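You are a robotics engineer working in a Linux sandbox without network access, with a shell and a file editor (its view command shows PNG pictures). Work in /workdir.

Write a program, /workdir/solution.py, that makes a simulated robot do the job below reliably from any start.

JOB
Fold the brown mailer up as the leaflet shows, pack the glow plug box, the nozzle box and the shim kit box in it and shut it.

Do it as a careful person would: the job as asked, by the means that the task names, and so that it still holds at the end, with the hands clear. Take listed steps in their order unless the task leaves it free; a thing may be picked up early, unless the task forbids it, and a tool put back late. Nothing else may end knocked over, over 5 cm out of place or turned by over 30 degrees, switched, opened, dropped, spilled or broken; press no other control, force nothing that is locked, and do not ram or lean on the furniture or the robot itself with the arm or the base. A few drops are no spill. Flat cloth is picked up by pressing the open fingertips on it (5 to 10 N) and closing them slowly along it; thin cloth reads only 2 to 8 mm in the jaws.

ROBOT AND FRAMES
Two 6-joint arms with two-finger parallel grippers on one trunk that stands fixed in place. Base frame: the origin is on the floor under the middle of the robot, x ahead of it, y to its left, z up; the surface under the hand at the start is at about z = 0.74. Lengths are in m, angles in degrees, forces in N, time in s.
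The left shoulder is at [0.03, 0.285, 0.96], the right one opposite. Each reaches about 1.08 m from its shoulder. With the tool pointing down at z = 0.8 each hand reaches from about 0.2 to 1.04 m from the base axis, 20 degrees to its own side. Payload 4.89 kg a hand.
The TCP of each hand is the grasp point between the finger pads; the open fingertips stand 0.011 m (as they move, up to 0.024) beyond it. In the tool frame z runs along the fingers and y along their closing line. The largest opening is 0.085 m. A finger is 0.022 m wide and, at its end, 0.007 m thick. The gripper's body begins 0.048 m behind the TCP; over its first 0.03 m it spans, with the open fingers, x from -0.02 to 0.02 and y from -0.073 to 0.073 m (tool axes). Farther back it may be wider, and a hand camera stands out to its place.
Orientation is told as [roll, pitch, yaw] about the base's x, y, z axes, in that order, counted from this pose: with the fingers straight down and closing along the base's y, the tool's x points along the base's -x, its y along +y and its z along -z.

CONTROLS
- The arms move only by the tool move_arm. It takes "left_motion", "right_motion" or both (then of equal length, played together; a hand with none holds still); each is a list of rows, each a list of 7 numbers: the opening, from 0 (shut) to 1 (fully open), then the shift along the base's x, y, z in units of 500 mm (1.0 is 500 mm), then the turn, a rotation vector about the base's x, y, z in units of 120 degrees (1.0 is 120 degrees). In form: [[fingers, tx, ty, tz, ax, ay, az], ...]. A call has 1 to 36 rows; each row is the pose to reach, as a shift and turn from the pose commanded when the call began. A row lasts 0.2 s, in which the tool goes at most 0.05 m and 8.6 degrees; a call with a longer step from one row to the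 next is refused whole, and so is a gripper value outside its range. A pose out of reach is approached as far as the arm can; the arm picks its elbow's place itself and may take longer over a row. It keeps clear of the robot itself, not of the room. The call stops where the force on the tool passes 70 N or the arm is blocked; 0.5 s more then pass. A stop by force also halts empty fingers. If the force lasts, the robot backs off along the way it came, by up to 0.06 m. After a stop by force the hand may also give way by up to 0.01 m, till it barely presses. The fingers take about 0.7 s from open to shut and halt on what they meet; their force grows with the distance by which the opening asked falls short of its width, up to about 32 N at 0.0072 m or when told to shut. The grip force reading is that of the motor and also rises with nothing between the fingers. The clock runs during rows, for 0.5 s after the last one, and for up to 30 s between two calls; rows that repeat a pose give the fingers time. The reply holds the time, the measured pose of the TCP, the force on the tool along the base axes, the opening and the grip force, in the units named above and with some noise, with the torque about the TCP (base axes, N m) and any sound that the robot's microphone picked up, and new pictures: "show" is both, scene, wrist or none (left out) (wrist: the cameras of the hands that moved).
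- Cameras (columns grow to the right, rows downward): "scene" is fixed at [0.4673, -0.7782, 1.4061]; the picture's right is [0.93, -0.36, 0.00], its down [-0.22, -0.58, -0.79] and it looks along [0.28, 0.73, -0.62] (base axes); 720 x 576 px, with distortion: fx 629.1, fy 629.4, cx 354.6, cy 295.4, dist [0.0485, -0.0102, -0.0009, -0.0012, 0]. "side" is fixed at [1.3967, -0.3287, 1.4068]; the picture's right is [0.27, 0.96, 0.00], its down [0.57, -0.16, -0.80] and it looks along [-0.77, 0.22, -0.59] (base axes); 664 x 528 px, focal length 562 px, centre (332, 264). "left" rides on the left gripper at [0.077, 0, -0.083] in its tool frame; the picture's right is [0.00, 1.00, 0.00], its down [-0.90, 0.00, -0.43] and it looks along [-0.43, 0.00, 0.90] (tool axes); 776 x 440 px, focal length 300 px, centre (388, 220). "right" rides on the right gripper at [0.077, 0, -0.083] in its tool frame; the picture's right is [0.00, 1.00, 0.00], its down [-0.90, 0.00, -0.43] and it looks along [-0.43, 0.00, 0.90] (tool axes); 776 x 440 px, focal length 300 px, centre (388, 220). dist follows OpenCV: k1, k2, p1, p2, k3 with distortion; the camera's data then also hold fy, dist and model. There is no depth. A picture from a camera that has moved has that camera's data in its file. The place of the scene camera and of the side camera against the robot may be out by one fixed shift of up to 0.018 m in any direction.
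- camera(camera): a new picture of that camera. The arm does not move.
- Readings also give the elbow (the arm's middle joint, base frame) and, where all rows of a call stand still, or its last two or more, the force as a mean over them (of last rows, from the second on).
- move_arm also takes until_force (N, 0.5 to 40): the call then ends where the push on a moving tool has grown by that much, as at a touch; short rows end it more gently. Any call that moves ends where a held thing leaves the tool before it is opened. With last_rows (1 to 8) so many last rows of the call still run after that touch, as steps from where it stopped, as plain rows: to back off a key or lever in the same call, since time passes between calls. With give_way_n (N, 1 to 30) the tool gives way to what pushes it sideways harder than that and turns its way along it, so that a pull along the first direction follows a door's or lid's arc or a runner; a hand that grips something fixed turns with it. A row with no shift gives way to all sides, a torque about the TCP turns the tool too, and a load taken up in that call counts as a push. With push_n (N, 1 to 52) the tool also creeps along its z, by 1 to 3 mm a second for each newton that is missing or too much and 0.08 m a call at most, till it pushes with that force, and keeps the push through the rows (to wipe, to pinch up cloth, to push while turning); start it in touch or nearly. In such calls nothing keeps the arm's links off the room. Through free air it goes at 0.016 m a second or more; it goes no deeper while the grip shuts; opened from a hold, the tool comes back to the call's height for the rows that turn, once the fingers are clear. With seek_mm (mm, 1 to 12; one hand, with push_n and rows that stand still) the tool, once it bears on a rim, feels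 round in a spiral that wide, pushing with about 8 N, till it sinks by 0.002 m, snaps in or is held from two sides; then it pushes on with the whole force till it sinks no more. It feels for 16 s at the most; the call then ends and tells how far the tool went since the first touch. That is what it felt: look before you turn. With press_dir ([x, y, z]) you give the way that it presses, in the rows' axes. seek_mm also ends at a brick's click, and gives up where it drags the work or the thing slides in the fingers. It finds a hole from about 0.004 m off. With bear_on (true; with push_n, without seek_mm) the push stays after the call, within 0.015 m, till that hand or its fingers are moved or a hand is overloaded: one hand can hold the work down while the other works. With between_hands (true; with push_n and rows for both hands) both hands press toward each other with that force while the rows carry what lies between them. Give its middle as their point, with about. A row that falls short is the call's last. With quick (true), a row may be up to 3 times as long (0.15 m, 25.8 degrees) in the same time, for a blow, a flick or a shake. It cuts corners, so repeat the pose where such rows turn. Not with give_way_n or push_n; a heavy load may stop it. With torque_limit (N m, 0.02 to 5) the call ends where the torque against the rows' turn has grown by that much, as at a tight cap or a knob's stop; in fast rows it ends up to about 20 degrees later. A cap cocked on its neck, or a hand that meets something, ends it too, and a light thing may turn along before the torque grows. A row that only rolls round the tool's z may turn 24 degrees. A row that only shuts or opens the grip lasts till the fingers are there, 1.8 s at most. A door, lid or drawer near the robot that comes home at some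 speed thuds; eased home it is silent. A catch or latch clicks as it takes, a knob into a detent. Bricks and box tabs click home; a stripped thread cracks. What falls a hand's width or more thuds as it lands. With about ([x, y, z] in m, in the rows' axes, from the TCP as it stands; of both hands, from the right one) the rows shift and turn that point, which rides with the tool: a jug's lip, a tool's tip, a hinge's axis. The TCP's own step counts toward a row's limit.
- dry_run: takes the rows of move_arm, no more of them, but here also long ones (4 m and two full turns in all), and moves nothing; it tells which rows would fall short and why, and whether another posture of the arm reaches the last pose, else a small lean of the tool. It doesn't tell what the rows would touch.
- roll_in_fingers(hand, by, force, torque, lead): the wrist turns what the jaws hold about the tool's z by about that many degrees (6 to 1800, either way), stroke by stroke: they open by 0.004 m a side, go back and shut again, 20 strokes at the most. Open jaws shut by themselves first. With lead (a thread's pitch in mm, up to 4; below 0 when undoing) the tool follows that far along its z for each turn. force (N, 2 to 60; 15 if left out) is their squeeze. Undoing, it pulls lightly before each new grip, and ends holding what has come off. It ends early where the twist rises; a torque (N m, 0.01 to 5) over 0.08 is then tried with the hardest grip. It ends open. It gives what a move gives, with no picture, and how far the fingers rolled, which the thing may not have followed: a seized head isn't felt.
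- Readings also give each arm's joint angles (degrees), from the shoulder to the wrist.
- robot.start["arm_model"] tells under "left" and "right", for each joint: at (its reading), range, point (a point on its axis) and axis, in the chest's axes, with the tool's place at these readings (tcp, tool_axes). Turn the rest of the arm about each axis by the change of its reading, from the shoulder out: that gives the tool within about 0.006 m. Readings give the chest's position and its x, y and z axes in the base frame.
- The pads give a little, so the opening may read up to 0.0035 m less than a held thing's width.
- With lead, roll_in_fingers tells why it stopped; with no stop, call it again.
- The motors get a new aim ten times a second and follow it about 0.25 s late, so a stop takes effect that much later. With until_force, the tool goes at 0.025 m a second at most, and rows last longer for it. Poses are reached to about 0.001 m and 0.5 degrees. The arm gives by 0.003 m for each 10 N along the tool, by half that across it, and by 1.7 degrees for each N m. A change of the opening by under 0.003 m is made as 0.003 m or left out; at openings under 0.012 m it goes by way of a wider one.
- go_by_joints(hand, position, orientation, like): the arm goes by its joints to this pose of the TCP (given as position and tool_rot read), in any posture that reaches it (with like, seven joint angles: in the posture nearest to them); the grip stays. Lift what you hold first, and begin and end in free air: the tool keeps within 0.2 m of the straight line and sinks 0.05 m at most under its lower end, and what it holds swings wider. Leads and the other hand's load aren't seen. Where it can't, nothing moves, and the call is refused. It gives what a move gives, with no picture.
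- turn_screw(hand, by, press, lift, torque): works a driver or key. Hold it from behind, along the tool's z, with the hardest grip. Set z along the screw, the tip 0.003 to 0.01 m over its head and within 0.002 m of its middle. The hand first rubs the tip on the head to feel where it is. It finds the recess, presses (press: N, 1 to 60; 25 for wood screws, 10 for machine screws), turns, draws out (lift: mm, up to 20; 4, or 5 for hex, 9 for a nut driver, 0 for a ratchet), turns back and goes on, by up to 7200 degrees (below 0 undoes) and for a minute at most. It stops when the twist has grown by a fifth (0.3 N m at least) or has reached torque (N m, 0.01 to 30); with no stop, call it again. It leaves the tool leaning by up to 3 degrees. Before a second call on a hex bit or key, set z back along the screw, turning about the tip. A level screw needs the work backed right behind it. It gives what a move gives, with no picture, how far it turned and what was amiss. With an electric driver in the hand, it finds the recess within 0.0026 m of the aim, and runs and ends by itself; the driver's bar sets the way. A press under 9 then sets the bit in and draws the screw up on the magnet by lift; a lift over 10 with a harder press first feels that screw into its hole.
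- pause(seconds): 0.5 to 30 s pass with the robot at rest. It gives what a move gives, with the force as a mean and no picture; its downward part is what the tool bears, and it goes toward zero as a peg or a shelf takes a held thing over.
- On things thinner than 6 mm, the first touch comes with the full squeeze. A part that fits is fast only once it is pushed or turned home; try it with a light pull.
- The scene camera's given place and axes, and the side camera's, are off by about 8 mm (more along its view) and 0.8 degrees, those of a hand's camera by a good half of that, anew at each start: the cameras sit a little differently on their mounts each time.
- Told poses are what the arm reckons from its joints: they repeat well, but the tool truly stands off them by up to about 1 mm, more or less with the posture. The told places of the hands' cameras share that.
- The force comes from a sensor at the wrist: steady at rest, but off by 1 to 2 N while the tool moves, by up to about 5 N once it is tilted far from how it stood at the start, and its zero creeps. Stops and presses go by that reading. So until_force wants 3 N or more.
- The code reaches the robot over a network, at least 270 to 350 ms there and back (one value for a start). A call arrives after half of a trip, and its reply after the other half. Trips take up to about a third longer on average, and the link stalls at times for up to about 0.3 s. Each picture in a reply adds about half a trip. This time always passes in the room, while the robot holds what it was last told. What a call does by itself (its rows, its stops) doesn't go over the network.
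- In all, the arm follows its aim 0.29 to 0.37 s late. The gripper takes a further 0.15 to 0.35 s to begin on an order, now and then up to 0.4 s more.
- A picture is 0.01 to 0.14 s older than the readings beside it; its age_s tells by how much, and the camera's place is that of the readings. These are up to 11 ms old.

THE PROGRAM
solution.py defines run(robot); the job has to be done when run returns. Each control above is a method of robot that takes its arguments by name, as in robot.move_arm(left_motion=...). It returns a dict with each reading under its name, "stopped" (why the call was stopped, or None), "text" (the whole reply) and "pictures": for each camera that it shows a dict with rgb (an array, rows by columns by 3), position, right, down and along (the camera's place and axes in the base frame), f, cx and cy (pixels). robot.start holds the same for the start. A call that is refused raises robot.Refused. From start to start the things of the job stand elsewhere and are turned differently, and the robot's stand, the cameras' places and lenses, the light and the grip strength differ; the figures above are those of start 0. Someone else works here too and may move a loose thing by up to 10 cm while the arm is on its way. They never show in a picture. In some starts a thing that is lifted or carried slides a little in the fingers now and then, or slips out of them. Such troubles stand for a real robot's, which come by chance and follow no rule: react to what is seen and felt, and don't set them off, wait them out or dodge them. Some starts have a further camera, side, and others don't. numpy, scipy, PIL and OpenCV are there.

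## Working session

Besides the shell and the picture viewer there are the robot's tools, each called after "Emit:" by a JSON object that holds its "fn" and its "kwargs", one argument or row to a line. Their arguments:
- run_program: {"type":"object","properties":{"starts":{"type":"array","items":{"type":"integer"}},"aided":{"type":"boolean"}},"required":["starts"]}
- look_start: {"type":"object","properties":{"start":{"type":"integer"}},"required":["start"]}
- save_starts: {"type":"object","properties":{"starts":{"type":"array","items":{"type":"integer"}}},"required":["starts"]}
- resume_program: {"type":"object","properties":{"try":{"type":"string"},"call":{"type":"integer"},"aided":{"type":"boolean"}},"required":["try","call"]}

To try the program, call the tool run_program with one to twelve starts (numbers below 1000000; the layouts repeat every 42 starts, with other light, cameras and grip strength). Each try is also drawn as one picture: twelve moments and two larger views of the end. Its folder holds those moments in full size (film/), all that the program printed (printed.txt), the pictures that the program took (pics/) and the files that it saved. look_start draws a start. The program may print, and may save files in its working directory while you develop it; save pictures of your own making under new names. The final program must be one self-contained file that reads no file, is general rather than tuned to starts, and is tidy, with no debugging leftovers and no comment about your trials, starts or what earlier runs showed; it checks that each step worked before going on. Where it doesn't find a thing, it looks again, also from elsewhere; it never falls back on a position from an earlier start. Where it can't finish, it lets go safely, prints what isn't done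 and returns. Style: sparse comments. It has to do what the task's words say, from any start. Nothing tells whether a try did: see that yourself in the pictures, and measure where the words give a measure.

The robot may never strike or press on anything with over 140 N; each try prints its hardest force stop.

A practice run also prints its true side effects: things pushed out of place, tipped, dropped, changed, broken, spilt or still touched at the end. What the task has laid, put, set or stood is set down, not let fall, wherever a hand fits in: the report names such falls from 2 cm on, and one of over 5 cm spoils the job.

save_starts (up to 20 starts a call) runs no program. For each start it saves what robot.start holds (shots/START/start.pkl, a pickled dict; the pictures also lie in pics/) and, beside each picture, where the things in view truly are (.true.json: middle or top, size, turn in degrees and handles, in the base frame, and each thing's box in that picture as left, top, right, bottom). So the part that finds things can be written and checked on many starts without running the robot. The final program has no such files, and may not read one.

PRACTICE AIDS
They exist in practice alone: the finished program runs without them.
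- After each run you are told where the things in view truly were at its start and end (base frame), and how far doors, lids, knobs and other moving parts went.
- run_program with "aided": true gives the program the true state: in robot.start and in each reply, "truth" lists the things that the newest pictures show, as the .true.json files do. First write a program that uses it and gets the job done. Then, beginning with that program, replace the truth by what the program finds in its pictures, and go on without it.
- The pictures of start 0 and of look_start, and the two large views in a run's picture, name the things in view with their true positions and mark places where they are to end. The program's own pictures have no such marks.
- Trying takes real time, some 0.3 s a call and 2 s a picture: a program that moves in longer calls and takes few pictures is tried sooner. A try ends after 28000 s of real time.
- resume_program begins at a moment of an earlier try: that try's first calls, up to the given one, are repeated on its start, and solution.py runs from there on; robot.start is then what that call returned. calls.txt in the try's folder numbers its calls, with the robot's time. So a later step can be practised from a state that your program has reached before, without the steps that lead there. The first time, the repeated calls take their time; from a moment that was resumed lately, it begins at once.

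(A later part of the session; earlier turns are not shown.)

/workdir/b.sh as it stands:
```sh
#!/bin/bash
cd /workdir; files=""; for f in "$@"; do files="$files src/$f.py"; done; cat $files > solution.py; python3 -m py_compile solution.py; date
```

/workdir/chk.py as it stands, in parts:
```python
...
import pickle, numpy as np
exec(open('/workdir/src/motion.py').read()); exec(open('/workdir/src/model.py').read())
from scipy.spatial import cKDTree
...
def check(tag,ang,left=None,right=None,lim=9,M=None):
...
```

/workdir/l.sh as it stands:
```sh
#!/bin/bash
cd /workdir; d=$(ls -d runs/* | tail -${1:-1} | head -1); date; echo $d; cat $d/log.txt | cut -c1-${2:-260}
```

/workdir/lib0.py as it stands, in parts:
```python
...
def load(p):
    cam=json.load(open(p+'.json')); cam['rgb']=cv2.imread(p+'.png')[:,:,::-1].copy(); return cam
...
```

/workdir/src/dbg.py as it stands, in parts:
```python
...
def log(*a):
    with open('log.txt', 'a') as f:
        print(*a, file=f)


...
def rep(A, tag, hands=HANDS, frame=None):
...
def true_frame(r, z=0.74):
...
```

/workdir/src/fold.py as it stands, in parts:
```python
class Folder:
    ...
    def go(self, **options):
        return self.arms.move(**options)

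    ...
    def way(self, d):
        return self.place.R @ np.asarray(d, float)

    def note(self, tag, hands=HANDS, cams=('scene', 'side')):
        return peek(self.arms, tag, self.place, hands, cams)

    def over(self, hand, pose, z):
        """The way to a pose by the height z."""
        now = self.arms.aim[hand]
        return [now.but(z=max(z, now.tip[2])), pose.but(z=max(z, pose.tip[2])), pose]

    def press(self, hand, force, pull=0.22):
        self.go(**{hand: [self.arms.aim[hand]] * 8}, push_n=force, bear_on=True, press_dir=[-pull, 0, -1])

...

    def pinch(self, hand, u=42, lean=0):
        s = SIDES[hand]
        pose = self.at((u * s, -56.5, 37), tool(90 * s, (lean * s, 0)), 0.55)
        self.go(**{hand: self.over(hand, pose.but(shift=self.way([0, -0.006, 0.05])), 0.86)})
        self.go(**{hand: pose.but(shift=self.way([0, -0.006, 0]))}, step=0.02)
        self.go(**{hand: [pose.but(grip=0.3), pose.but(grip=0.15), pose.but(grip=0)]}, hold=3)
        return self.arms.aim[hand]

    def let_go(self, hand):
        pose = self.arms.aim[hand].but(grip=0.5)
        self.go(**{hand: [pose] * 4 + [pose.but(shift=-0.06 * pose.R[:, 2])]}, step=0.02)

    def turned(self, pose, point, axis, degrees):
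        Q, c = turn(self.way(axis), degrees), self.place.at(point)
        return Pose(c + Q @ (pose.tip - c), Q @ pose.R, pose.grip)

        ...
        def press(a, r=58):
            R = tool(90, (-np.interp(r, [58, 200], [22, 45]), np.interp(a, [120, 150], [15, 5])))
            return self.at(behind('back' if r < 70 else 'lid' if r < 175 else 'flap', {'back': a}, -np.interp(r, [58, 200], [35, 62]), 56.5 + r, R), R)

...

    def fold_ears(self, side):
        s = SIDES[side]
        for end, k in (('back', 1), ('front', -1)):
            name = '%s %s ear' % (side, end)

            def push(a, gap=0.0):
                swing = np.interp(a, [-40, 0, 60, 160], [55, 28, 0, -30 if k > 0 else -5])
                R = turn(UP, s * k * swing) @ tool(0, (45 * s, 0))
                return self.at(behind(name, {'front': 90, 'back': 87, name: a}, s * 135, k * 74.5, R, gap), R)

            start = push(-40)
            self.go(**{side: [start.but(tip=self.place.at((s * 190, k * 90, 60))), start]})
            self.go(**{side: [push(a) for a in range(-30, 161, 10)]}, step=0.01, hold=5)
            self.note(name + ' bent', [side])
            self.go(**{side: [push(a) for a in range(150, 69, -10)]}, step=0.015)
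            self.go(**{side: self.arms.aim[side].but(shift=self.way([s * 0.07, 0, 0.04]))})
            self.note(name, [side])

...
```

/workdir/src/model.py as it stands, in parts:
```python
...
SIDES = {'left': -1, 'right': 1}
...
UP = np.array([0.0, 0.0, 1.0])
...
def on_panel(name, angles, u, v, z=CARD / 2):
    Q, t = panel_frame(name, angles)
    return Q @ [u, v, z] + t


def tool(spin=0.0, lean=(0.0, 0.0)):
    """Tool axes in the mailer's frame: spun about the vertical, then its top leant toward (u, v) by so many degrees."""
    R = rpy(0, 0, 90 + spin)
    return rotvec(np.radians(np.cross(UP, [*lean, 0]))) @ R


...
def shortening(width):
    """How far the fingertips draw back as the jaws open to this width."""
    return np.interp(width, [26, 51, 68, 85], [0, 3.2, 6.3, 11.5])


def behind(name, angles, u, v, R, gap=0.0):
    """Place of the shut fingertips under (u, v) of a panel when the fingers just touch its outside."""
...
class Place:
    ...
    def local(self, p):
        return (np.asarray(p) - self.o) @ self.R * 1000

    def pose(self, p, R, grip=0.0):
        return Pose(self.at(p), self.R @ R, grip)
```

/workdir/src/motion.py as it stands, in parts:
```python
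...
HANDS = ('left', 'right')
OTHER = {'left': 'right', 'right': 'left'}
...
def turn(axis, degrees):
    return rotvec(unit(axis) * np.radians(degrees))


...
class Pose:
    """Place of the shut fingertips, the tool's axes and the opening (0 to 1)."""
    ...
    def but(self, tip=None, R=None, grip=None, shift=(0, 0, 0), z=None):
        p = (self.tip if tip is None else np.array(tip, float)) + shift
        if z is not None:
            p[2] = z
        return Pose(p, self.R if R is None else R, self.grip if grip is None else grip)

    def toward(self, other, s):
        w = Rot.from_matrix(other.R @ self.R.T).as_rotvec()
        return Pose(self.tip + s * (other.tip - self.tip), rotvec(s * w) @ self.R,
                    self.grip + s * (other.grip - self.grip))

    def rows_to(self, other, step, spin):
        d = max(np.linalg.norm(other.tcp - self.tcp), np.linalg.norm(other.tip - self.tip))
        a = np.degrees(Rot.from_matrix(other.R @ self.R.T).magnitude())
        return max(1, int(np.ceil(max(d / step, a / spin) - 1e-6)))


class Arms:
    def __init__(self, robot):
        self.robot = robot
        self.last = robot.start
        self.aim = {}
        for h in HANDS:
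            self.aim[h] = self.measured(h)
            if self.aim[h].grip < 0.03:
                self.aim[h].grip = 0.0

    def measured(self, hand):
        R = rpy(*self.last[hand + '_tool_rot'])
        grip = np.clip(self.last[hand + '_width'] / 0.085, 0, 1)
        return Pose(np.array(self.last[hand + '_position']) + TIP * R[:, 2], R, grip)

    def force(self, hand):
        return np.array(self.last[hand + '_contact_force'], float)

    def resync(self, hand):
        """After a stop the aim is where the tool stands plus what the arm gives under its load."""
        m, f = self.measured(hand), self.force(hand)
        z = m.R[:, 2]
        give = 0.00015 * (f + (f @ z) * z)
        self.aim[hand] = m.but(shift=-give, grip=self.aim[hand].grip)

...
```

Emit:
{"fn": "resume_program", "kwargs": {
  "try": "024_start2",
  "call": 157,
  "aided": true
}}

```text
start 2: the program ran to its end; ended at 292 s after 18 calls; force stops 0; side effects: pk mailer front is still touched; picture: runs/025_start2/film.png
truly, at the start (base frame, m): brown mailer middle [0.675, -0.012, 0.741], turned -89.0 degrees; glow plug box middle [0.867, 0.306, 0.748], turned -140.0 degrees; brown mailer inside top [0.679, -0.012, 0.743], turned -89.0 degrees; nozzle box middle [0.775, -0.348, 0.748], turned -82.0 degrees; shim kit box middle [0.614, -0.314, 0.748], turned 80.0 degrees; brown mailer left front ear middle [0.581, 0.106, 0.741], turned to -0.0 degrees (shut 90.0, open 0.0); brown mailer left inner wall middle [0.67, 0.202, 0.741], turned to 0.0 degrees (shut 90.0, open 0.0); brown mailer left wall top middle [0.671, 0.163, 0.741], turned to 0.0 degrees (shut 90.0, open 0.0); brown mailer left outer wall middle [0.672, 0.123, 0.741], turned to -0.0 degrees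 (shut 90.0, open 0.0); brown mailer right inner wall middle [0.68, -0.226, 0.741], turned to 0.0 degrees (shut 90.0, open 0.0); brown mailer right wall top middle [0.679, -0.187, 0.741], turned to 0.0 degrees (shut 90.0, open 0.0); brown mailer front wall middle [0.582, -0.014, 0.741], turned to -0.0 degrees (shut 90.0, open 0.0); brown mailer right outer wall middle [0.678, -0.147, 0.741], turned to -0.0 degrees (shut 90.0, open 0.0); brown mailer left back ear middle [0.764, 0.11, 0.741], turned to 0.0 degrees (shut 90.0, open 0.0); brown mailer right front ear middle [0.586, -0.134, 0.741], turned to -0.0 degrees (shut 90.0, open 0.0); brown mailer right back ear middle [0.769, -0.13, 0.741], turned to 0.0 degrees (shut 90.0, open 0.0)
truly, at the end (base frame, m): brown mailer middle [0.629, 0.112, 0.742], turned -90.0 degrees; glow plug box middle [0.867, 0.306, 0.748], turned -140.0 degrees; brown mailer inside top [0.633, 0.112, 0.743], turned -90.0 degrees; nozzle box middle [0.775, -0.348, 0.748], turned -82.0 degrees; shim kit box middle [0.614, -0.314, 0.748], turned 80.0 degrees; brown mailer left front ear middle [0.56, 0.229, 0.777], turned to -28.3 degrees (shut 90.0, open 0.0); brown mailer right wall top middle [0.629, 0.017, 0.814], turned to 92.7 degrees (shut 90.0, open 0.0); brown mailer front wall middle [0.573, 0.112, 0.778], turned to 89.7 degrees (shut 90.0, open 0.0); brown mailer right lid wing middle [0.689, -0.002, 0.869], turned to 1.3 degrees (shut 90.0, open 0.0); brown mailer lid middle [0.689, 0.112, 0.869], turned to 1.1 degrees (shut 90.0, open 0.0); brown mailer right inner wall middle [0.629, 0.021, 0.778], turned to 86.8 degrees (shut 90.0, open 0.0); brown mailer right outer wall middle [0.629, 0.014, 0.778], turned to 89.6 degrees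 (shut 90.0, open 0.0); brown mailer right front ear middle [0.598, 0.017, 0.777], turned to 89.5 degrees (shut 90.0, open 0.0); brown mailer left outer wall middle [0.629, 0.247, 0.742], turned to 0.6 degrees (shut 90.0, open 0.0); brown mailer back wall middle [0.687, 0.112, 0.778], turned to 87.9 degrees (shut 90.0, open 0.0); brown mailer tuck flap middle [0.69, 0.112, 0.957], turned to 0.6 degrees (shut 90.0, open 0.0)
truly, parts that move: brown mailer left front ear turns from 90 (shut) to 0 (open) degrees: -0 at the start, -28.3 to -0 on the way, -28.3 at the end; brown mailer left inner wall turns from 90 (shut) to 0 (open) degrees: 0 at the start, 0 to 0 on the way, 0 at the end; brown mailer left wall top turns from 90 (shut) to 0 (open) degrees: 0 at the start, 0 to 0.7 on the way, 0.7 at the end; brown mailer left outer wall turns from 90 (shut) to 0 (open) degrees: -0 at the start, -0 to 0.6 on the way, 0.6 at the end; brown mailer right inner wall turns from 90 (shut) to 0 (open) degrees: 0 at the start, 0 to 110.8 on the way, 86.8 at the end; brown mailer right wall top turns from 90 (shut) to 0 (open) degrees: 0 at the start, 0 to 93.5 on the way, 92.7 at the end; brown mailer front wall turns from 90 (shut) to 0 (open) degrees: -0 at the start, -0 to 90 on the way, 89.7 at the end; brown mailer right outer wall turns from 90 (shut) to 0 (open) degrees: -0 at the start, -0 to 90.3 on the way, 89.6 at the end
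```

```bash
cd /workdir && ./l.sh 1 700; tail -12 runs/025_start2/calls.txt | tr '\n' ';'
```

```text
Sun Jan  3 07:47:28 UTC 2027
runs/025_start2
f5 g26 t=278 R[93.9 -0.8 76.5] F[ 0.5 -0.9  5.6] w0.0 heard: click, click
     || F=90 B=88 lid=1 Lfe=-28 Lbe=-11 Lout=1 Rfe=90 Rout=90 Rtop=80 Rin=99 Rwing=1 | M [0.629, 0.112, 0.741] -90 t0
ht_joint angles: [26.9, 39.7, 0.0, 81.8, 121.6, 90.2, 26.6]
right_elbow: [0.2991, -0.2912, 1.287]
right joints allow a turn about the tool's z of: [140.0, -200.0]
chest position: [-0.0002, -0.0, 0.9601]
chest axes: [[1.0, 0.0, 0.0004], [0.0, 1.0, 0.0001], [-0.0004, -0.0001, 1.0]]
heard: click, click ['stopped', 'text', 't', 'left_position', 'left_tool_rot', 'left_contact_force', 'left_mean force', 'left_still pressing with', 'left_moment', 'left_width', 'left_finger_force', 'left_joint angles', 'left_elbow', 'right_position', 'right_tool_rot', 'right_contact_force', 'right_mean force', 'right_still pressing with', 'right_moment', 'right_width', 'right_finger_force', 'right_joint angles', 'right_elbow', "right joints allow a turn about the tool's z of", 'chest position', 'chest axes', 'heard', 'truth', 'pictures']
f10 g22 t=281 R[93.8 -0.8 76.4] F[-0.3  2.2  9.7] w0.0
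     || F=90 B=88 lid=1 Lfe=-28 Lbe=-11 Lout=1 Rfe=90 Rout=90 Rtop=80 Rin=99 Rwing=1 | M [0.629, 0.112, 0.741] -90 t0
nger_force: 22.0
right_joint angles: [26.9, 39.6, 0.0, 82.0, 121.9, 90.3, 26.7]
right_elbow: [0.2982, -0.2911, 1.287]
right joints allow a turn about the tool's z of: [140.0, -200.0]
chest position: [-0.0003, -0.0, 0.9601]
chest axes: [[1.0, 0.0, 0.0004], [0.0, 1.0, 0.0001], [-0.0004, -0.0001, 1.0]] 
f20 g22 t=285 R[93.2 -0.9 75.6] F[-0.2  3.1 19.2] w0.0
     || F=90 B=88 lid=1 Lfe=-28 Lbe=-11 Lout=1 Rfe=90 Rout=90 Rtop=86 Rin=94 Rwing=1 | M [0.629, 0.112, 0.741] -90 t0
nger_force: 22.1
right_joint angles: [27.0, 39.7, 0.0, 82.2, 122.3, 90.2, 26.7]
right_elbow: [0.2989, -0.291, 1.2869]
right joints allow a turn about the tool's z of: [140.0, -200.0]
chest position: [-0.0004, -0.0, 0.9601]
chest axes: [[1.0, 0.0, 0.0006], [0.0, 1.0, 0.0001], [-0.0006, -0.0001, 1.0]] 
f30 g22 t=288 R[92.8 -0.9 74.9] F[-0.3  3.4 30.7] w0.0
     || F=90 B=88 lid=1 Lfe=-28 Lbe=-11 Lout=1 Rfe=90 Rout=90 Rtop=94 Rin=87 Rwing=1 | M [0.629, 0.112, 0.741] -90 t0
inger_force: 22.0
right_joint angles: [27.0, 39.7, 0.0, 82.3, 122.7, 90.3, 26.7]
right_elbow: [0.2989, -0.291, 1.2869]
right joints allow a turn about the tool's z of: [140.0, -200.0]
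chest position: [-0.0008, 0.0, 0.9601]
chest axes: [[1.0, 0.0, 0.0008], [0.0, 1.0, 0.0001], [-0.0008, -0.0001, 1.0]] 
   OFF [-3.5 -1.3 -6.2] t=291 R[625.9  50.7 843.8] F[-0.1 -0.1 -0.8] w42.9
end g0 t=291 R[ 61.3  -3.5 103.8] F[ 0.1 -0.1 -0.8] w42.9
     || F=90 B=88 lid=1 flap=1 Lfe=-28 Lout=1 Rfe=90 Rout=90 Rtop=93 Rin=87 Rwing=1 | M [0.629, 0.112, 0.742] -90 t0
164 281.7 s camera;165 282.1 s camera;166 284.8 s move_arm;167 285.1 s camera;168 285.5 s camera;169 288.2 s move_arm;170 288.5 s camera;171 288.9 s camera;172 291.0 s move_arm;173 291.3 s camera;174 291.7 s camera;175 292.2 s camera;
```

```bash
cd /workdir
cat > t2.py <<'E'
from chk import *
M=Place(0.65,0.13,-90)
base={'front':90,'back':88,**{'%s %s ear'%(a,b):90 for a in SIDES for b in ('front','back')},**{'%s %s'%(a,b):90 for a in SIDES for b in ('outer','top','inner')}}
check('nozzle',base,lim=12,M=M,right=M.pose((0,5,4),tool(0,(0,-7)),0.68))
check('shim',base,lim=12,M=M,right=M.pose((0,5,21),tool(0,(0,-7)),0.68))
for v,l in ((-12,0),(-12,5),(-8,8)):
  check('glow',base,lim=12,M=M,left=M.pose((0,v,37),tool(-90,(0,-l)),0.62))
for side,other in (('right','left'),('left','right')):
  s=SIDES[side]; H=M.pose((-42*s,-56.5,52),tool(-90*s),0.03); name=side+' wing'
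  if side=='left': base['right wing']=95
  for a in (-10,20,60,90,120,150,170):
    swing=np.interp(a,[0,60,170],[28,0,-50]); R=turn(UP,s*swing)@tool(0,(45*s,0))
    ang={**base,name:a}
    check(name+' %d'%a,ang,lim=9,M=M,**{other:H,side:M.pose(behind(name,ang,s*133,180,R),R)})
base['left wing']=95
for hand in HANDS:
  s=SIDES[hand]
  for f,l in ((0,0),(50,-8),(90,-20),(105,-30)):
    ang={**base,'lid':l,'flap':f}; R=tool(90*s,(0,-(f+l-2)))
    check('flap %d'%f,ang,lim=9,M=M,**{hand:M.pose(on_panel('flap',ang,s*20,275),R,0.03),OTHER[hand]:M.pose((-s*95,-32,52),tool(0,(-s*25,0)),0.11)})
E
python3 t2.py
```

```text
nozzle |R el68 w94 r34 w1(0.61,-0.03,1.00) el(0.34,-0.22) pad/floor:4 conn/lid:10
shim |R el68 w94 r34 w1(0.61,-0.03,1.01) el(0.34,-0.22) conn/lid:11
glow |L el98 w90 r-75 w1(0.57,0.28,1.04) el(0.29,0.35) pad/front:11 link/front:7 link/lid:3
glow |L el102 w91 r-75 w1(0.55,0.28,1.03) el(0.29,0.35) pad/front:7 backing/front:1 link/front:2
glow |L el103 w92 r-75 w1(0.54,0.28,1.03) el(0.29,0.35) pad/front:9 link/front:0
right wing -10 |L el108 w90 r-78 w1(0.52,0.32,1.06) el(0.25,0.37) pad/front:-0 |R el61 w48 r-26 w1(0.75,-0.31,1.08) el(0.39,-0.36) pad/right wing:-0 link/right wing:8 |arms conn/backing:160
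right wing 20 |L el108 w90 r-78 w1(0.52,0.32,1.06) el(0.25,0.37) pad/front:-0 |R el76 w46 r-15 w1(0.69,-0.32,1.07) el(0.35,-0.37) pad/right wing:-0 |arms conn/backing:147
right wing 60 |L el108 w90 r-78 w1(0.52,0.32,1.06) el(0.25,0.37) pad/front:-0 |R el94 w46 r14 w1(0.60,-0.32,1.04) el(0.31,-0.37) pad/right wing:-0 backing/right wing:1 |arms conn/backing:116
right wing 90 |L el108 w90 r-78 w1(0.52,0.32,1.06) el(0.25,0.37) pad/front:-0 |R el101 w51 r36 w1(0.56,-0.29,1.01) el(0.30,-0.35) pad/right wing:-0 backing/right wing:0 |arms conn/backing:89
right wing 120 |L el108 w90 r-78 w1(0.52,0.32,1.06) el(0.25,0.37) pad/front:-0 |R el102 w60 r55 w1(0.54,-0.25,1.00) el(0.30,-0.33) pad/right wing:-0 backing/right wing:-0 |arms conn/link:69
right wing 150 |L el108 w90 r-78 w1(0.52,0.32,1.06) el(0.25,0.37) pad/front:-0 |R el101 w72 r71 w1(0.54,-0.21,0.99) el(0.31,-0.31) pad/right wing:-0 backing/right wing:1 |arms conn/cam:28
right wing 170 |L el108 w90 r-78 w1(0.52,0.32,1.06) el(0.25,0.37) pad/front:-0 |R el98 w80 r80 w1(0.54,-0.18,0.98) el(0.31,-0.29) pad/lid:6 pad/right wing:-0 backing/right wing:2 |arms conn/cam:5
left wing -10 |L el68 w56 r-48 w1(0.71,0.54,1.11) el(0.36,0.47) pad/left wing:-0 link/left wing:8 |R el79 w90 r-57 w1(0.58,-0.07,1.06) el(0.30,-0.25) pad/front:-0 |arms backing/conn:160
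left wing 20 |L el81 w53 r-41 w1(0.65,0.55,1.10) el(0.32,0.47) pad/left wing:-0 |R el79 w90 r-57 w1(0.58,-0.07,1.06) el(0.30,-0.25) pad/front:-0 |arms backing/conn:147
left wing 60 |L el101 w47 r-20 w1(0.55,0.54,1.08) el(0.26,0.46) pad/left wing:-0 backing/left wing:1 |R el79 w90 r-57 w1(0.58,-0.07,1.06) el(0.30,-0.25) pad/front:-0 |arms backing/conn:116
left wing 90 |L el113 w45 r1 w1(0.50,0.51,1.05) el(0.24,0.45) pad/left wing:-0 backing/left wing:0 |R el79 w90 r-57 w1(0.58,-0.07,1.06) el(0.30,-0.25) pad/front:-0 |arms backing/conn:89
left wing 120 |L el119 w48 r25 w1(0.47,0.48,1.02) el(0.24,0.44) pad/left wing:-0 backing/left wing:-0 |R el79 w90 r-57 w1(0.58,-0.07,1.06) el(0.30,-0.25) pad/front:-0 |arms link/conn:69
left wing 150 |L el121 w55 r46 w1(0.46,0.44,1.00) el(0.26,0.43) pad/left wing:-0 backing/left wing:1 |R el79 w90 r-57 w1(0.58,-0.07,1.06) el(0.30,-0.25) pad/front:-0 |arms cam/conn:28
left wing 170 |L el120 w62 r58 w1(0.47,0.42,0.99) el(0.27,0.42) pad/lid:6 pad/left wing:-0 backing/left wing:2 |R el79 w90 r-57 w1(0.58,-0.07,1.06) el(0.30,-0.25) pad/front:-0 |arms cam/conn:5
flap 0 |L el72 w90 r-79 w1(0.65,0.29,1.23) el(0.28,0.37) pad/flap:-0 |R el96 w67 r22 w1(0.57,-0.23,1.02) el(0.31,-0.32) pad/right front ear:-1 pad/right outer:-1 pad/right top:-1 pad/right inner:-1 backing/right top:-1 backing/right inner:-1 |arms pad/link:127
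flap 50 |L el110 w100 r-78 w1(0.49,0.29,1.09) el(0.21,0.37) pad/flap:-0 |R el96 w67 r22 w1(0.57,-0.23,1.02) el(0.31,-0.32) pad/right front ear:-1 pad/right outer:-1 pad/right top:-1 pad/right inner:-1 backing/right top:-1 backing/right inner:-1 |arms link/link:106
flap 90 |L el116 w106 r-83 w1(0.47,0.28,0.94) el(0.31,0.33) pad/flap:-0 |R el96 w67 r22 w1(0.57,-0.23,1.02) el(0.31,-0.32) pad/right front ear:-1 pad/right outer:-1 pad/right top:-1 pad/right inner:-1 backing/right top:-1 backing/right inner:-1 |arms conn/link:63
flap 105 |L el113 w106 r-85 w1(0.49,0.28,0.90) el(0.34,0.32) pad/flap:-0 |R el96 w67 r22 w1(0.57,-0.23,1.02) el(0.31,-0.32) pad/right front ear:-1 pad/right outer:-1 pad/right top:-1 pad/right inner:-1 backing/right top:-1 backing/right inner:-1 |arms conn/link:48
flap 0 |L el113 w65 r-6 w1(0.51,0.45,1.04) el(0.26,0.43) pad/left front ear:-1 pad/left outer:-1 pad/left top:-1 pad/left inner:-1 backing/left top:-1 backing/left inner:-1 |R el32 w89 r-60 w1(0.70,-0.05,1.23) el(0.36,-0.24) pad/flap:-0 |arms link/pad:127
flap 50 |L el113 w65 r-6 w1(0.51,0.45,1.04) el(0.26,0.43) pad/left front ear:-1 pad/left outer:-1 pad/left top:-1 pad/left inner:-1 backing/left top:-1 backing/left inner:-1 |R el79 w113 r-60 w1(0.54,-0.04,1.10) el(0.27,-0.25) pad/flap:-0 |arms link/link:106
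flap 90 |L el113 w65 r-6 w1(0.51,0.45,1.04) el(0.26,0.43) pad/left front ear:-1 pad/left outer:-1 pad/left top:-1 pad/left inner:-1 backing/left top:-1 backing/left inner:-1 |R el83 w127 r-72 w1(0.52,-0.02,0.94) el(0.31,-0.20) pad/flap:-0 |arms link/conn:63
flap 105 |L el113 w65 r-6 w1(0.51,0.45,1.04) el(0.26,0.43) pad/left front ear:-1 pad/left outer:-1 pad/left top:-1 pad/left inner:-1 backing/left top:-1 backing/left inner:-1 |R el80 w128 r-76 w1(0.53,-0.01,0.90) el(0.33,-0.18) pad/flap:-0 |arms link/conn:48
```

```bash
cd /workdir && python3 - <<'E'
s=open('src/motion.py').read()
a=s.index("    def resync(self, hand):")
s=s[:a]+'''    def resync(self, hand, press_dir=None):
        """After a stop or a push the aim is where the tool stands plus what the arm gives under its load."""
        m, f = self.measured(hand), self.force(hand)
        z = m.R[:, 2]
        give = 0.00015 * (f + (f @ z) * z)
        if press_dir is not None and abs(press_dir[2]) > 0.9:
            give = -0.0005 * f[2] * np.array(press_dir)
        self.aim[hand] = m.but(shift=-give, grip=self.aim[hand].grip)

    def move(self, left=None, right=None, step=0.04, spin=8.0, hold=0, **options):
        """Each hand gets a pose or a list of them; the two lists are played in step. Tells why it stopped short."""
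        ways = {h: (w if isinstance(w, list) else [w]) for h, w in zip(HANDS, (left, right)) if w is not None}
        count = max(len(w) for w in ways.values())
        rows = {h: [] for h in ways}
        at = {h: self.aim[h] for h in ways}
        for i in range(count):
            to = {h: w[min(i, len(w) - 1)] for h, w in ways.items()}
            n = max(at[h].rows_to(to[h], step, spin) for h in ways)
            for h in ways:
                rows[h] += [at[h].toward(to[h], (k + 1) / n) for k in range(n)]
            at = to
        for h in ways:
            rows[h] += [at[h]] * hold
        total = len(next(iter(rows.values())))
        for first in range(0, total, 36):
            motion = {}
            for h in ways:
                a = self.aim[h]
                motion[h + '_motion'] = [
                    [float(np.clip(p.grip, 0, 1)), *((p.tcp - a.tcp) / 0.5).tolist(),
                     *(Rot.from_matrix(p.R @ a.R.T).as_rotvec(degrees=True) / 120).tolist()]
                    for p in rows[h][first:first + 36]]
            self.last = self.robot.move_arm(**motion, **options)
            self.clicks += str(self.last.get('heard', '')).count('click')
            for h in ways:
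                self.aim[h] = rows[h][min(first + 36, total) - 1]
                if self.last['stopped'] or 'push_n' in options:
                    self.resync(h, options.get('press_dir'))
            if self.last['stopped'] or self.last.get('heard'):  # DBG
                rep(self, '   EVENT', list(ways))  # DBG
            if self.last['stopped']:
                break
        return self.last['stopped']

    def settle(self, *hands):
        """In free air: takes out what the tool stands off its aim."""
        for _ in range(2):
            goals = {h: self.aim[h] for h in hands if self.measured(h).rows_to(self.aim[h], 0.0012, 0.8) > 1}
            if not goals:
                break
            for h in goals:
                log('   settle', h, (self.measured(h).tip - goals[h].tip) * 1000)  # DBG
                self.aim[h] = self.measured(h).but(grip=goals[h].grip)
            self.move(**goals, hold=1)
'''
s=s.replace("        self.aim = {}\n","        self.aim = {}\n        self.clicks = 0\n")
open('src/motion.py','w').write(s)

s=open('src/fold.py').read()
a=s.index("    def fold_ears(self, side):")
s=s[:a]+'''    def swing_in(self, name, v, swings, most):
        """Bends an ear or a wing far in with a finger from the side, so that it springs back to square."""
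        side = name.split()[0]
        s, k = SIDES[side], np.sign(v)

        def push(a):
            R = turn(UP, s * k * np.interp(a, [-40, 0, 60, 160], swings)) @ tool(0, (45 * s, 0))
            return self.at(behind(name, {'front': 90, 'back': 87, name: a}, s * 134, v, R), R)

        first = -40 if 'ear' in name else -20
        start = push(first)
        self.fly(side, [start.but(tip=self.place.at((s * 190, k * 90, 40 + self.place.local(start.tip)[2])))])
        self.go(**{side: start})
        self.go(**{side: [push(a) for a in [*range(first + 10, most - 4, 10), most]]}, step=0.01, hold=4)
        self.note(name + ' bent', [side])
        self.go(**{side: [push(a) for a in range(150, 69, -10)]}, step=0.015)
        self.go(**{side: self.arms.aim[side].but(shift=self.way([s * 0.07, 0, 0.04]))})
        self.note(name, [side])

    def fold_ears(self, side):
        self.swing_in(side + ' back ear', 74.5, [55, 28, 0, -30], 162)
        self.swing_in(side + ' front ear', -74.5, [55, 28, 0, -5], 162)

    def fold_wing(self, side):
        self.swing_in(side + ' wing', 180, [35, 28, 0, -35], 168)

    def right_back(self, hand):
        s = SIDES[hand]

        def push(a):
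            R = tool(0, (12 * s, 0))
            return self.at(behind('flap', {'back': a}, 45 * s, 282, R), R)

        start = push(66)
        self.go(**{hand: self.over(hand, start, 1.03)})
        self.go(**{hand: [push(a) for a in (75, 85, 92, 98)]}, step=0.015, hold=1)
        self.note('nudged')
        self.go(**{hand: [push(80), push(80).but(z=1.03)]})
        self.note('upright')

    def raise_side(self, side, grip, pivot):
        s, holder = SIDES[side], OTHER[side]

        def push(a, top=0.0, w=0.0, lean=40.0, r=240):
            R = tool(0, (s * lean, -8))
            tip = behind(side + ' inner', {side + ' outer': a, side + ' top': top}, s * r, -12, R)
            return self.at(tip + s * w / 2 * R[:, 1] * np.sign(R[0, 1]) + shortening(w) * R[:, 2], R, w / 85)

        under = self.at((s * 234, -15, 8), tool(0, (s * 40, -8)))
        outside = under.but(shift=self.way([s * 0.04, 0, 0.006]))
        self.fly(side, [outside.but(shift=(0, 0, 0.04))])
        self.go(**{side: outside}, step=0.02)
        self.go(**{holder: self.turned(grip, (-s * pivot, 0, 0), (0, 1, 0), -s * np.degrees(46 / (253 + pivot)))}, step=0.008)
        self.go(**{side: under}, step=0.01)
        self.note('under')
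        self.go(**{holder: grip}, step=0.008)
        self.press(holder, 15)
        self.go(**{side: [push(a, 0, 0, np.interp(a, [50, 90], [40, 25])) for a in range(15, 96, 5)]}, step=0.015)
        self.note('outer')
        self.go(**{side: [push(90, t, 52 * t / 90, 25 * (1 - t / 90), np.interp(t, [0, 90], [240, 224])) for t in range(15, 91, 15)]}, step=0.01)

    def roll_side(self, side):
        s = SIDES[side]
        R = tool(0, (0, -8))

        def jaws(w, z, outer=101):
            return self.at(np.array([s * (outer - w / 2), -12, z]) + shortening(w) * R[:, 2], R, w / 85)

        def straddle(a):
            u, _, z = on_panel(side + ' inner', {side + ' outer': 90, side + ' top': 90, side + ' inner': a}, s * 224, 0, 0)
            return jaws(101 - s * u, z)

        self.go(**{side: [straddle(a) for a in (5, 10, 20, 30, 40, 50, 60)] + [jaws(31, 30), jaws(30, 16)]}, step=0.005, hold=1)
        self.note('deep')
        self.go(**{side: [jaws(w, 16, 100) for w in (26, 26, 22, 22, 18, 18, 14, 14, 10, 10)]}, hold=1)
        self.go(**{side: jaws(10, 16, 100).but(grip=0)}, hold=3)
        self.note('squeezed')
        self.go(**{side: [jaws(10, 16, 100).but(grip=0.35)] * 4 + [self.at((s * 95, -18, 92), R, 0.35)]}, step=0.02)
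        self.note('open')
        self.fly(side, [self.at((s * 94.5, 0, 90), tool())], hold=3)
        self.go(**{side: self.at((s * 94.5, 0, 80), tool())}, step=0.005)
        self.press(side, 28)
        self.note('seated')
        self.go(**{side: self.at((s * 110, -20, 120), tool())})

    def fly(self, hand, way, **options):
        self.go(**{hand: way}, **options)
        self.arms.settle(hand)
'''
s=s.replace("def pinch(self, hand, u=42, lean=0):","def pinch(self, hand, u=42, lean=0, z=37):").replace("(u * s, -56.5, 37)","(u * s, -56.5, z)")
s=s.replace("self.go(**{hand: self.over(hand, pose.but(shift=self.way([0, -0.006, 0.05])), 0.86)})\n        self.go(**{hand: pose.but(shift=self.way([0, -0.006, 0]))}","self.fly(hand, self.over(hand, pose.but(shift=self.way([0, -0.006, 0.05])), 0.86))\n        self.go(**{hand: pose.but(shift=self.way([0, -0.006, 0]))}")
open('src/fold.py','w').write(s)
E
cat > src/res.py <<'E'


def resumed(robot, grips=(None, None)):
    A = Arms(robot)
    for h, g in zip(HANDS, grips):
        if g is not None:
            A.aim[h].grip = g
        if A.force(h)[2] > 6:
            A.resync(h, [-0.22, 0, -1])
    return A
E
cat > src/pack.py <<'E'


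GOODS = {'nozzle box': (85, 48, 17), 'shim kit box': (75, 50, 16), 'glow plug box': (125, 46, 16)}


def pack(F, name, hand, where, level, R_in, width):
    A = F.arms
    x, y, yaw = where
    L, W, H = GOODS[name]
    flat = turn(UP, 0 if name == 'glow plug box' else 90)
    options = [turn(UP, yaw + k) @ flat.T @ R_in for k in (0, 180)]
    R = max(options, key=lambda R: np.trace(R @ (F.place.R @ R_in).T))
    opening = (W + 22) / 85
    grasp = Pose([x, y, 0.74 + 0.002], R, opening)
    F.fly(hand, F.over(hand, grasp.but(z=0.80), 0.88))
    F.go(**{hand: grasp}, step=0.02)
    F.go(**{hand: [grasp.but(grip=(W + 4) / 85)] * 3 + [grasp.but(grip=(W - width) / 85)] * 4})
    F.note(name + ' grip %.0f' % A.last[hand + '_finger_force'], [hand], ())
    hold = A.aim[hand].grip
    v = -10 if name == 'glow plug box' else 5
    down = F.at((0, v, level + 2), R_in, hold)
    F.go(**{hand: grasp.but(z=0.78, grip=hold)}, step=0.015, hold=3)
    F.note('lifted', [hand], ())
    F.fly(hand, F.over(hand, down.but(z=0.845), 0.845))
    F.go(**{hand: down.but(shift=(0, 0, 0.008))}, step=0.02)
    F.go(**{hand: down.but(shift=(0, 0, -0.004))}, step=0.003, until_force=3)
    F.note('down', [hand], ())
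    here = A.aim[hand].but(grip=(W + 9) / 85)
    F.go(**{hand: [here] * 4 + [here.but(z=0.86)]}, step=0.02)
    T = F.note('packed', [hand], (hand,))
    log({k: (t['centre'], t['yaw'], t.get('tilt')) for k, t in T.items() if k in GOODS})
E
cat > src/e13.py <<'E'


def run(robot):
    F = Folder(resumed(robot, (0, 0.5)), Place(0.629, 0.112, -89.6))
    A = F.arms
    F.let_go('left')
    A.move(left=F.over('left', F.at((-220, -20, 140), tool(0, (-45, 0))), 0.88))
    grip = F.pinch('right', 64, 8)
    F.press('right', 15)
    F.fold_ears('left')
    F.raise_side('left', grip, 100)
    F.roll_side('left')
    F.let_go('right')
    A.move(left=F.at((-200, -40, 160), tool()))
    T = F.note('tray')
    F.place = true_frame({'truth': list(T.values())})
    log(F.place.o, F.place.yaw)
    pack(F, 'nozzle box', 'right', (0.775, -0.348, -82), 2.8, tool(0, (0, -7)), 1.5)
    pack(F, 'shim kit box', 'right', (0.614, -0.314, 80), 19.8, tool(0, (0, -7)), 3)
    A.move(right=F.at((200, -40, 160), tool()))
    pack(F, 'glow plug box', 'left', (0.867, 0.306, -140), 35.8, tool(-90), 8)
E
./b.sh motion model dbg fold res pack e13
```

```text
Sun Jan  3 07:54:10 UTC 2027
```

Emit:
{"fn": "resume_program", "kwargs": {
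  "try": "025_start2",
  "call": 172,
  "aided": true
}}

```text
start 2: the program ran to its end; ended at 470 s after 87 calls; force stops 1, the hardest at 81 N; side effects: none; picture: runs/026_start2/film.png
truly, at the start (base frame, m): brown mailer middle [0.675, -0.012, 0.741], turned -89.0 degrees; glow plug box middle [0.867, 0.306, 0.748], turned -140.0 degrees; brown mailer inside top [0.679, -0.012, 0.743], turned -89.0 degrees; nozzle box middle [0.775, -0.348, 0.748], turned -82.0 degrees; shim kit box middle [0.614, -0.314, 0.748], turned 80.0 degrees; brown mailer left front ear middle [0.581, 0.106, 0.741], turned to -0.0 degrees (shut 90.0, open 0.0); brown mailer left inner wall middle [0.67, 0.202, 0.741], turned to 0.0 degrees (shut 90.0, open 0.0); brown mailer left wall top middle [0.671, 0.163, 0.741], turned to 0.0 degrees (shut 90.0, open 0.0); brown mailer left outer wall middle [0.672, 0.123, 0.741], turned to -0.0 degrees (shut 90.0, open 0.0); brown mailer right inner wall middle [0.68, -0.226, 0.741], turned to 0.0 degrees (shut 90.0, open 0.0); brown mailer right wall top middle [0.679, -0.187, 0.741], turned to 0.0 degrees (shut 90.0, open 0.0); brown mailer front wall middle [0.582, -0.014, 0.741], turned to -0.0 degrees (shut 90.0, open 0.0); brown mailer right outer wall middle [0.678, -0.147, 0.741], turned to -0.0 degrees (shut 90.0, open 0.0); brown mailer left back ear middle [0.764, 0.11, 0.741], turned to 0.0 degrees (shut 90.0, open 0.0); brown mailer right front ear middle [0.586, -0.134, 0.741], turned to -0.0 degrees (shut 90.0, open 0.0); brown mailer right back ear middle [0.769, -0.13, 0.741], turned to 0.0 degrees (shut 90.0, open 0.0)
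truly, at the end (base frame, m): brown mailer middle [0.613, 0.313, 0.798], turned -106.0 degrees; glow plug box middle [0.868, 0.305, 0.748], turned -140.0 degrees; nozzle box middle [0.638, 0.114, 0.748], turned 0.0 degrees; shim kit box middle [0.637, 0.112, 0.765], turned 0.0 degrees; brown mailer right wall top middle [0.656, 0.202, 0.806], turned to 92.5 degrees (shut 90.0, open 0.0); brown mailer right outer wall middle [0.621, 0.208, 0.802], turned to 89.6 degrees (shut 90.0, open 0.0); brown mailer right lid wing middle [0.71, 0.167, 0.752], turned to -0.2 degrees (shut 90.0, open 0.0); brown mailer front wall middle [0.641, 0.305, 0.858], turned to 89.7 degrees (shut 90.0, open 0.0); brown mailer back wall middle [0.654, 0.301, 0.744], turned to 87.5 degrees (shut 90.0, open 0.0); brown mailer lid middle [0.742, 0.276, 0.752], turned to 1.5 degrees (shut 90.0, open 0.0); brown mailer tuck flap middle [0.825, 0.252, 0.761], turned to 0.7 degrees (shut 90.0, open 0.0); brown mailer left front ear middle [0.669, 0.396, 0.833], turned to 88.9 degrees (shut 90.0, open 0.0); brown mailer left inner wall middle [0.71, 0.38, 0.806], turned to 41.0 degrees (shut 90.0, open 0.0); brown mailer left lid wing middle [0.766, 0.371, 0.776], turned to 66.1 degrees (shut 90.0, open 0.0); brown mailer left outer wall middle [0.676, 0.414, 0.801], turned to 63.3 degrees (shut 90.0, open 0.0); brown mailer left wall top middle [0.713, 0.418, 0.805], turned to 67.8 degrees (shut 90.0, open 0.0)
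truly, parts that move: brown mailer left front ear turns from 90 (shut) to 0 (open) degrees: -0 at the start, -28.3 to 162.5 on the way, 88.9 at the end; brown mailer left inner wall turns from 90 (shut) to 0 (open) degrees: 0 at the start, 0 to 62.5 on the way, 41 at the end; brown mailer left wall top turns from 90 (shut) to 0 (open) degrees: 0 at the start, 0 to 70.8 on the way, 67.8 at the end; brown mailer left outer wall turns from 90 (shut) to 0 (open) degrees: -0 at the start, -0 to 89.2 on the way, 63.3 at the end; brown mailer right inner wall turns from 90 (shut) to 0 (open) degrees: 0 at the start, 0 to 105.4 on the way, 86.9 at the end; brown mailer right wall top turns from 90 (shut) to 0 (open) degrees: 0 at the start, 0 to 93.5 on the way, 92.5 at the end; brown mailer front wall turns from 90 (shut) to 0 (open) degrees: -0 at the start, -0 to 90.2 on the way, 89.7 at the end; brown mailer right outer wall turns from 90 (shut) to 0 (open) degrees: -0 at the start, -0 to 90.3 on the way, 89.6 at the end
```

```bash
cd /workdir && ./l.sh 1 300
```

```text
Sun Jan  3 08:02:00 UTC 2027
runs/026_start2
   settle left [-0.5 -0.3  1.4]
left back ear bent t=319 L[-62.1  33.8  21.6] F[-1.4 -1.1 -0.6] w0.0
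     || F=90 B=85 Lfe=-28 Lbe=148 Lwing=102 Rfe=90 Rbe=90 Rout=90 Rtop=93 Rin=87 | M [0.632, 0.111, 0.741] -91 t0
left back ear t=324 L[-187.4   24.4   61.4] F[ 1.   0.6 -0.9] w0.0
     || F=90 Lbe=82 Ltop=1 Lwing=55 Rfe=90 Rbe=90 Rout=90 Rtop=93 Rin=87 | M [0.63, 0.112, 0.742] -90 t0
left front ear bent t=335 L[-62.1 -31.8  19.4] F[ 0.   2.  -1.4] w0.0
     || F=90 B=88 Lfe=162 Lbe=82 Ltop=1 Rfe=90 Rbe=90 Rout=90 Rtop=93 Rin=87 | M [0.63, 0.113, 0.742] -90 t0
left front ear t=340 L[-186.8  -22.8   59.5] F[ 0.5  1.2 -1.4] w0.0
     || F=90 Lfe=90 Lbe=82 Ltop=1 Rfe=90 Rbe=90 Rout=90 Rtop=93 Rin=87 | M [0.63, 0.113, 0.742] -90 t0
under t=347 L[-234.6  -15.     7.6] F[-3.3  1.8 -0.2] w0.0 R[ 70.5 -57.   39.8] F[ 3.  -1.  -0.4] w2.9
     || F=90 B=88 lid=-1 Lout=1 Ltop=1 Lin=1 Rfe=90 Rout=90 Rtop=93 Rin=87 Rwing=1 | M [0.629, 0.11, 0.753] -90 t7
outer t=356 L[-93.8 -11.4 143.7] F[-5.7  1.8  0.1] w0.0 R[ 64.1 -56.7  35.4] F[ 2.5  0.2 16.2] w2.9
     || F=90 lid=-1 Lfe=90 Lout=88 Ltop=7 Lin=6 Lwing=109 Rfe=90 Rbe=90 Rout=90 Rtop=93 Rin=87 | M [0.63, 0.112, 0.742] -90 t0
   EVENT t=365 L[619.8 196.9 777.1] F[-2.3 -0.3  6.1] w35.2 STOP:row 19 (left hand): the force on the tool passed its limit  stops so far: 1, the hardest at 81 N
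deep t=365 L[-85.   -8.6  37.1] F[ 0.3 -2.3  6.1] w35.2 R[ 64.5 -56.1  35.1] F[-2.1 -0.1  1.2] w2.9 STOP:row 19 (left hand): the force on the tool passed its limit  stops so far: 1, the hardest at 81 N
     || F=90 Lfe=90 Lbe=89 Lout=89 Lin=61 Lwing=66 Rfe=90 Rbe=90 Rout=90 Rtop=93 Rin=87 | M [0.63, 0.112, 0.741] -90 t0
squeezed t=376 L[-88.8  -9.8  35.9] F[17.3 -2.5 42.1] w35.2 R[ 61.  -57.1  36.1] F[-11.8   2.4   1.9] w3.2 stops so far: 1, the hardest at 81 N
     || F=90 Lfe=89 Lbe=89 Lout=89 Lin=62 Lwing=66 Rfe=90 Rbe=90 Rout=90 Rtop=93 Rin=87 | M [0.63, 0.114, 0.742] -90 t0
   EVENT t=385 L[611.3 206.9 818.9] F[0.6 0.1 0.1] w33.6 STOP:row 8 (left hand): the held thing left the tool; the comman stops so far: 1, the hardest at 81 N
open t=385 L[-95.  -17.   78.9] F[-0.1  0.6  0.1] w33.6 R[ 64.3 -56.5  34.9] F[-0.7  0.   2.1] w3.2 STOP:row 8 (left hand): the held thing left the tool; the comman stops so far: 1, the hardest at 81 N
     || F=90 Lfe=89 Lbe=87 Lout=67 Ltop=69 Lin=40 Lwing=66 Rfe=90 Rout=90 Rtop=93 Rin=87 | M [0.629, 0.111, 0.742] -90 t0
seated t=392 L[-94.4  -0.8  74.3] F[-3.   2.4 29. ] w0.0 R[ 64.5 -56.5  34.9] F[-1.4  1.7 -1.1] w3.2 stops so far: 1, the hardest at 81 N
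     || F=90 Lfe=89 Lbe=86 Lout=59 Ltop=69 Lin=45 Lwing=63 Rfe=90 Rout=90 Rtop=93 Rin=87 | M [0.63, 0.111, 0.742] -90 t0
tray t=398 L[-200.3  -40.6  161.9] F[-0.2  0.4 -0.2] w0.0 R[ 73.1 -56.6  94.3] F[-0.3 -0.2 -0.7] w42.9 stops so far: 1, the hardest at 81 N
     || F=90 B=87 lid=-2 Ltop=69 Lin=42 Lwing=62 Rfe=90 Rbe=90 Rout=90 Rtop=93 Rin=87 Rwing=1 | M [0.63, 0.112, 0.741] -90 t0
[0.6 0.1 0.7] -90.0
   settle right [ 1.3 -0.8  6.3]
nozzle box grip 7 t=412 R[459.7 145.    2.7] F[-0.1 -0.4  0. ] w48.0 stops so far: 1, the hardest at 81 N
     || 
lifted t=414 R[460.  145.2  40.2] F[-0.4 -0.4 -1.9] w48.0 stops so far: 1, the hardest at 81 N
     || 
   EVENT t=421 R[638.3 114.6 771.5] F[-0.5  0.2 -1.3] w47.7 STOP:row 2 (right hand): the force on the tool changed by as muc stops so far: 1, the hardest at 81 N
down t=421 R[-2.6  8.3 31.5] F[-0.2 -0.5 -1.3] w47.7 STOP:row 2 (right hand): the force on the tool changed by as muc stops so far: 1, the hardest at 81 N
     || 
packed t=424 R[ -2.1   8.7 120.4] F[-0.2  0.1  0. ] w57.6 stops so far: 1, the hardest at 81 N
     || B=89 lid=-1 flap=1 Ltop=70 Lin=42 Lwing=64 Rbe=90 Rout=90 Rtop=93 Rin=87 | M [0.566, 0.286, 0.741] -99 t0
{'glow plug box': ([0.867, 0.306, 0.748], -140.0, 0), 'nozzle box': ([0.638, 0.114, 0.748], 0.0, 0), 'shim kit box': ([0.614, -0.314, 0.748], 80.0, 0)}
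shim kit box grip 8 t=434 R[426.  -15.4   2.5] F[0.  0.1 0.4] w49.6 stops so far: 1, the hardest at 81 N
     || 
lifted t=436 R[426.3 -15.   40.3] F[ 0.1 -0.  -0.8] w49.6 stops so far: 1, the hardest at 81 N
     || 
   EVENT t=442 R[636.2 112.6 774.3] F[ 0.1  0.2 -0.2] w49.6 STOP:row 2 (right hand): the force on the tool changed by as muc stops so far: 1, the hardest at 81 N
down t=442 R[-0.6  6.2 34.3] F[-0.2  0.1 -0.2] w49.6 STOP:row 2 (right hand): the force on the tool changed by as muc stops so far: 1, the hardest at 81 N
     || 
packed t=446 R[  0.3   5.4 120.1] F[-0.5 -0.1 -0.6] w59.2 stops so far: 1, the hardest at 81 N
     || B=89 flap=1 Lbe=87 Lin=42 Lwing=64 Rbe=90 Rout=90 Rtop=93 Rin=87 | M [0.566, 0.291, 0.741] -99 t0
{'glow plug box': ([0.867, 0.306, 0.748], -140.0, 0), 'nozzle box': ([0.638, 0.114, 0.748], 0.0, 0), 'shim kit box': ([0.637, 0.112, 0.765], 0.0, 0)}
   settle left [ 0.5 -0.8  2.2]
glow plug box grip 28 t=459 L[-195.   238.2   13.1] F[-0.2  2.2 21. ] w48.0 stops so far: 1, the hardest at 81 N
     || 
   EVENT t=460 L[866.6 306.7 778.7] F[ 0.1 -0.5 -0.2] w38.1 STOP:row 4 (left hand): the held thing left the tool; the comman stops so far: 1, the hardest at 81 N
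lifted t=460 L[-194.7  236.6   38.7] F[ 0.5  0.1 -0.2] w38.1 STOP:row 4 (left hand): the held thing left the tool; the comman stops so far: 1, the hardest at 81 N
     || 
down t=467 L[ 0.4 -9.8 33.9] F[-0.4  0.6  0.2] w38.4 stops so far: 1, the hardest at 81 N
     || 
packed t=470 L[  0.6 -10.2 119.7] F[ 0.6  0.6 -0.5] w55.0 stops so far: 1, the hardest at 81 N
     || F=90 B=88 lid=2 flap=1 Lbe=86 Lin=41 Rbe=90 Rout=90 Rtop=92 Rin=87 | M [0.613, 0.313, 0.798] -106 t84
{'glow plug box': ([0.868, 0.305, 0.748], -140.0, 0), 'nozzle box': ([0.638, 0.114, 0.748], 0.0, 0), 'shim kit box': ([0.637, 0.112, 0.765], 0.0, 0)}
```

```bash
cd /workdir && ls runs/026_start2/pics | grep png | tr '\n' ' '; ls runs/026_start2/film; grep -n "" runs/026_start2/calls.txt | sed -n '170,225p' | cut -d: -f2 | tr '\n' ';'
```

```text
225_scene.png 226_side.png 229_scene.png 230_side.png 234_scene.png 235_side.png 238_scene.png 239_side.png 244_scene.png 245_side.png 249_scene.png 250_side.png 253_scene.png 254_side.png 257_scene.png 258_side.png 260_scene.png 261_side.png 265_scene.png 266_side.png 270_scene.png 271_side.png 282_right.png 292_right.png 304_left.png 00_268s.png
01_302s.png
02_319s.png
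03_325s.png
04_340s.png
05_347s.png
06_366s.png
07_376s.png
08_392s.png
09_420s.png
10_442s.png
11_470s.png
170 288.5 s camera;171 288.9 s camera;172 291.0 s move_arm;173 293.9 s move_arm;174 298.0 s move_arm;175 301.7 s move_arm;176 303.2 s move_arm;177 305.7 s move_arm;178 308.2 s move_arm;179 310.7 s move_arm;180 312.0 s move_arm;181 313.5 s move_arm;182 319.2 s move_arm;183 319.5 s camera;184 319.9 s camera;185 322.8 s move_arm;186 324.5 s move_arm;187 324.8 s camera;188 325.2 s camera;189 327.7 s move_arm;190 329.2 s move_arm;191 334.9 s move_arm;192 335.2 s camera;193 335.6 s camera;194 338.5 s move_arm;195 340.0 s move_arm;196 340.3 s camera;197 340.7 s camera;198 342.4 s move_arm;199 343.7 s move_arm;200 345.0 s move_arm;201 346.9 s move_arm;202 347.2 s camera;203 347.6 s camera;204 349.1 s move_arm;205 351.6 s move_arm;206 356.1 s move_arm;207 356.4 s camera;208 356.8 s camera;209 360.2 s move_arm;210 365.2 s move_arm;211 365.5 s camera;212 366.0 s camera;213 369.2 s move_arm;214 375.7 s move_arm;215 376.0 s camera;216 376.4 s camera;217 385.0 s move_arm;218 385.3 s camera;219 385.8 s camera;220 387.8 s move_arm;221 389.1 s move_arm;222 391.6 s move_arm;223 391.9 s camera;224 392.4 s camera;225 393.8 s move_arm;
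```

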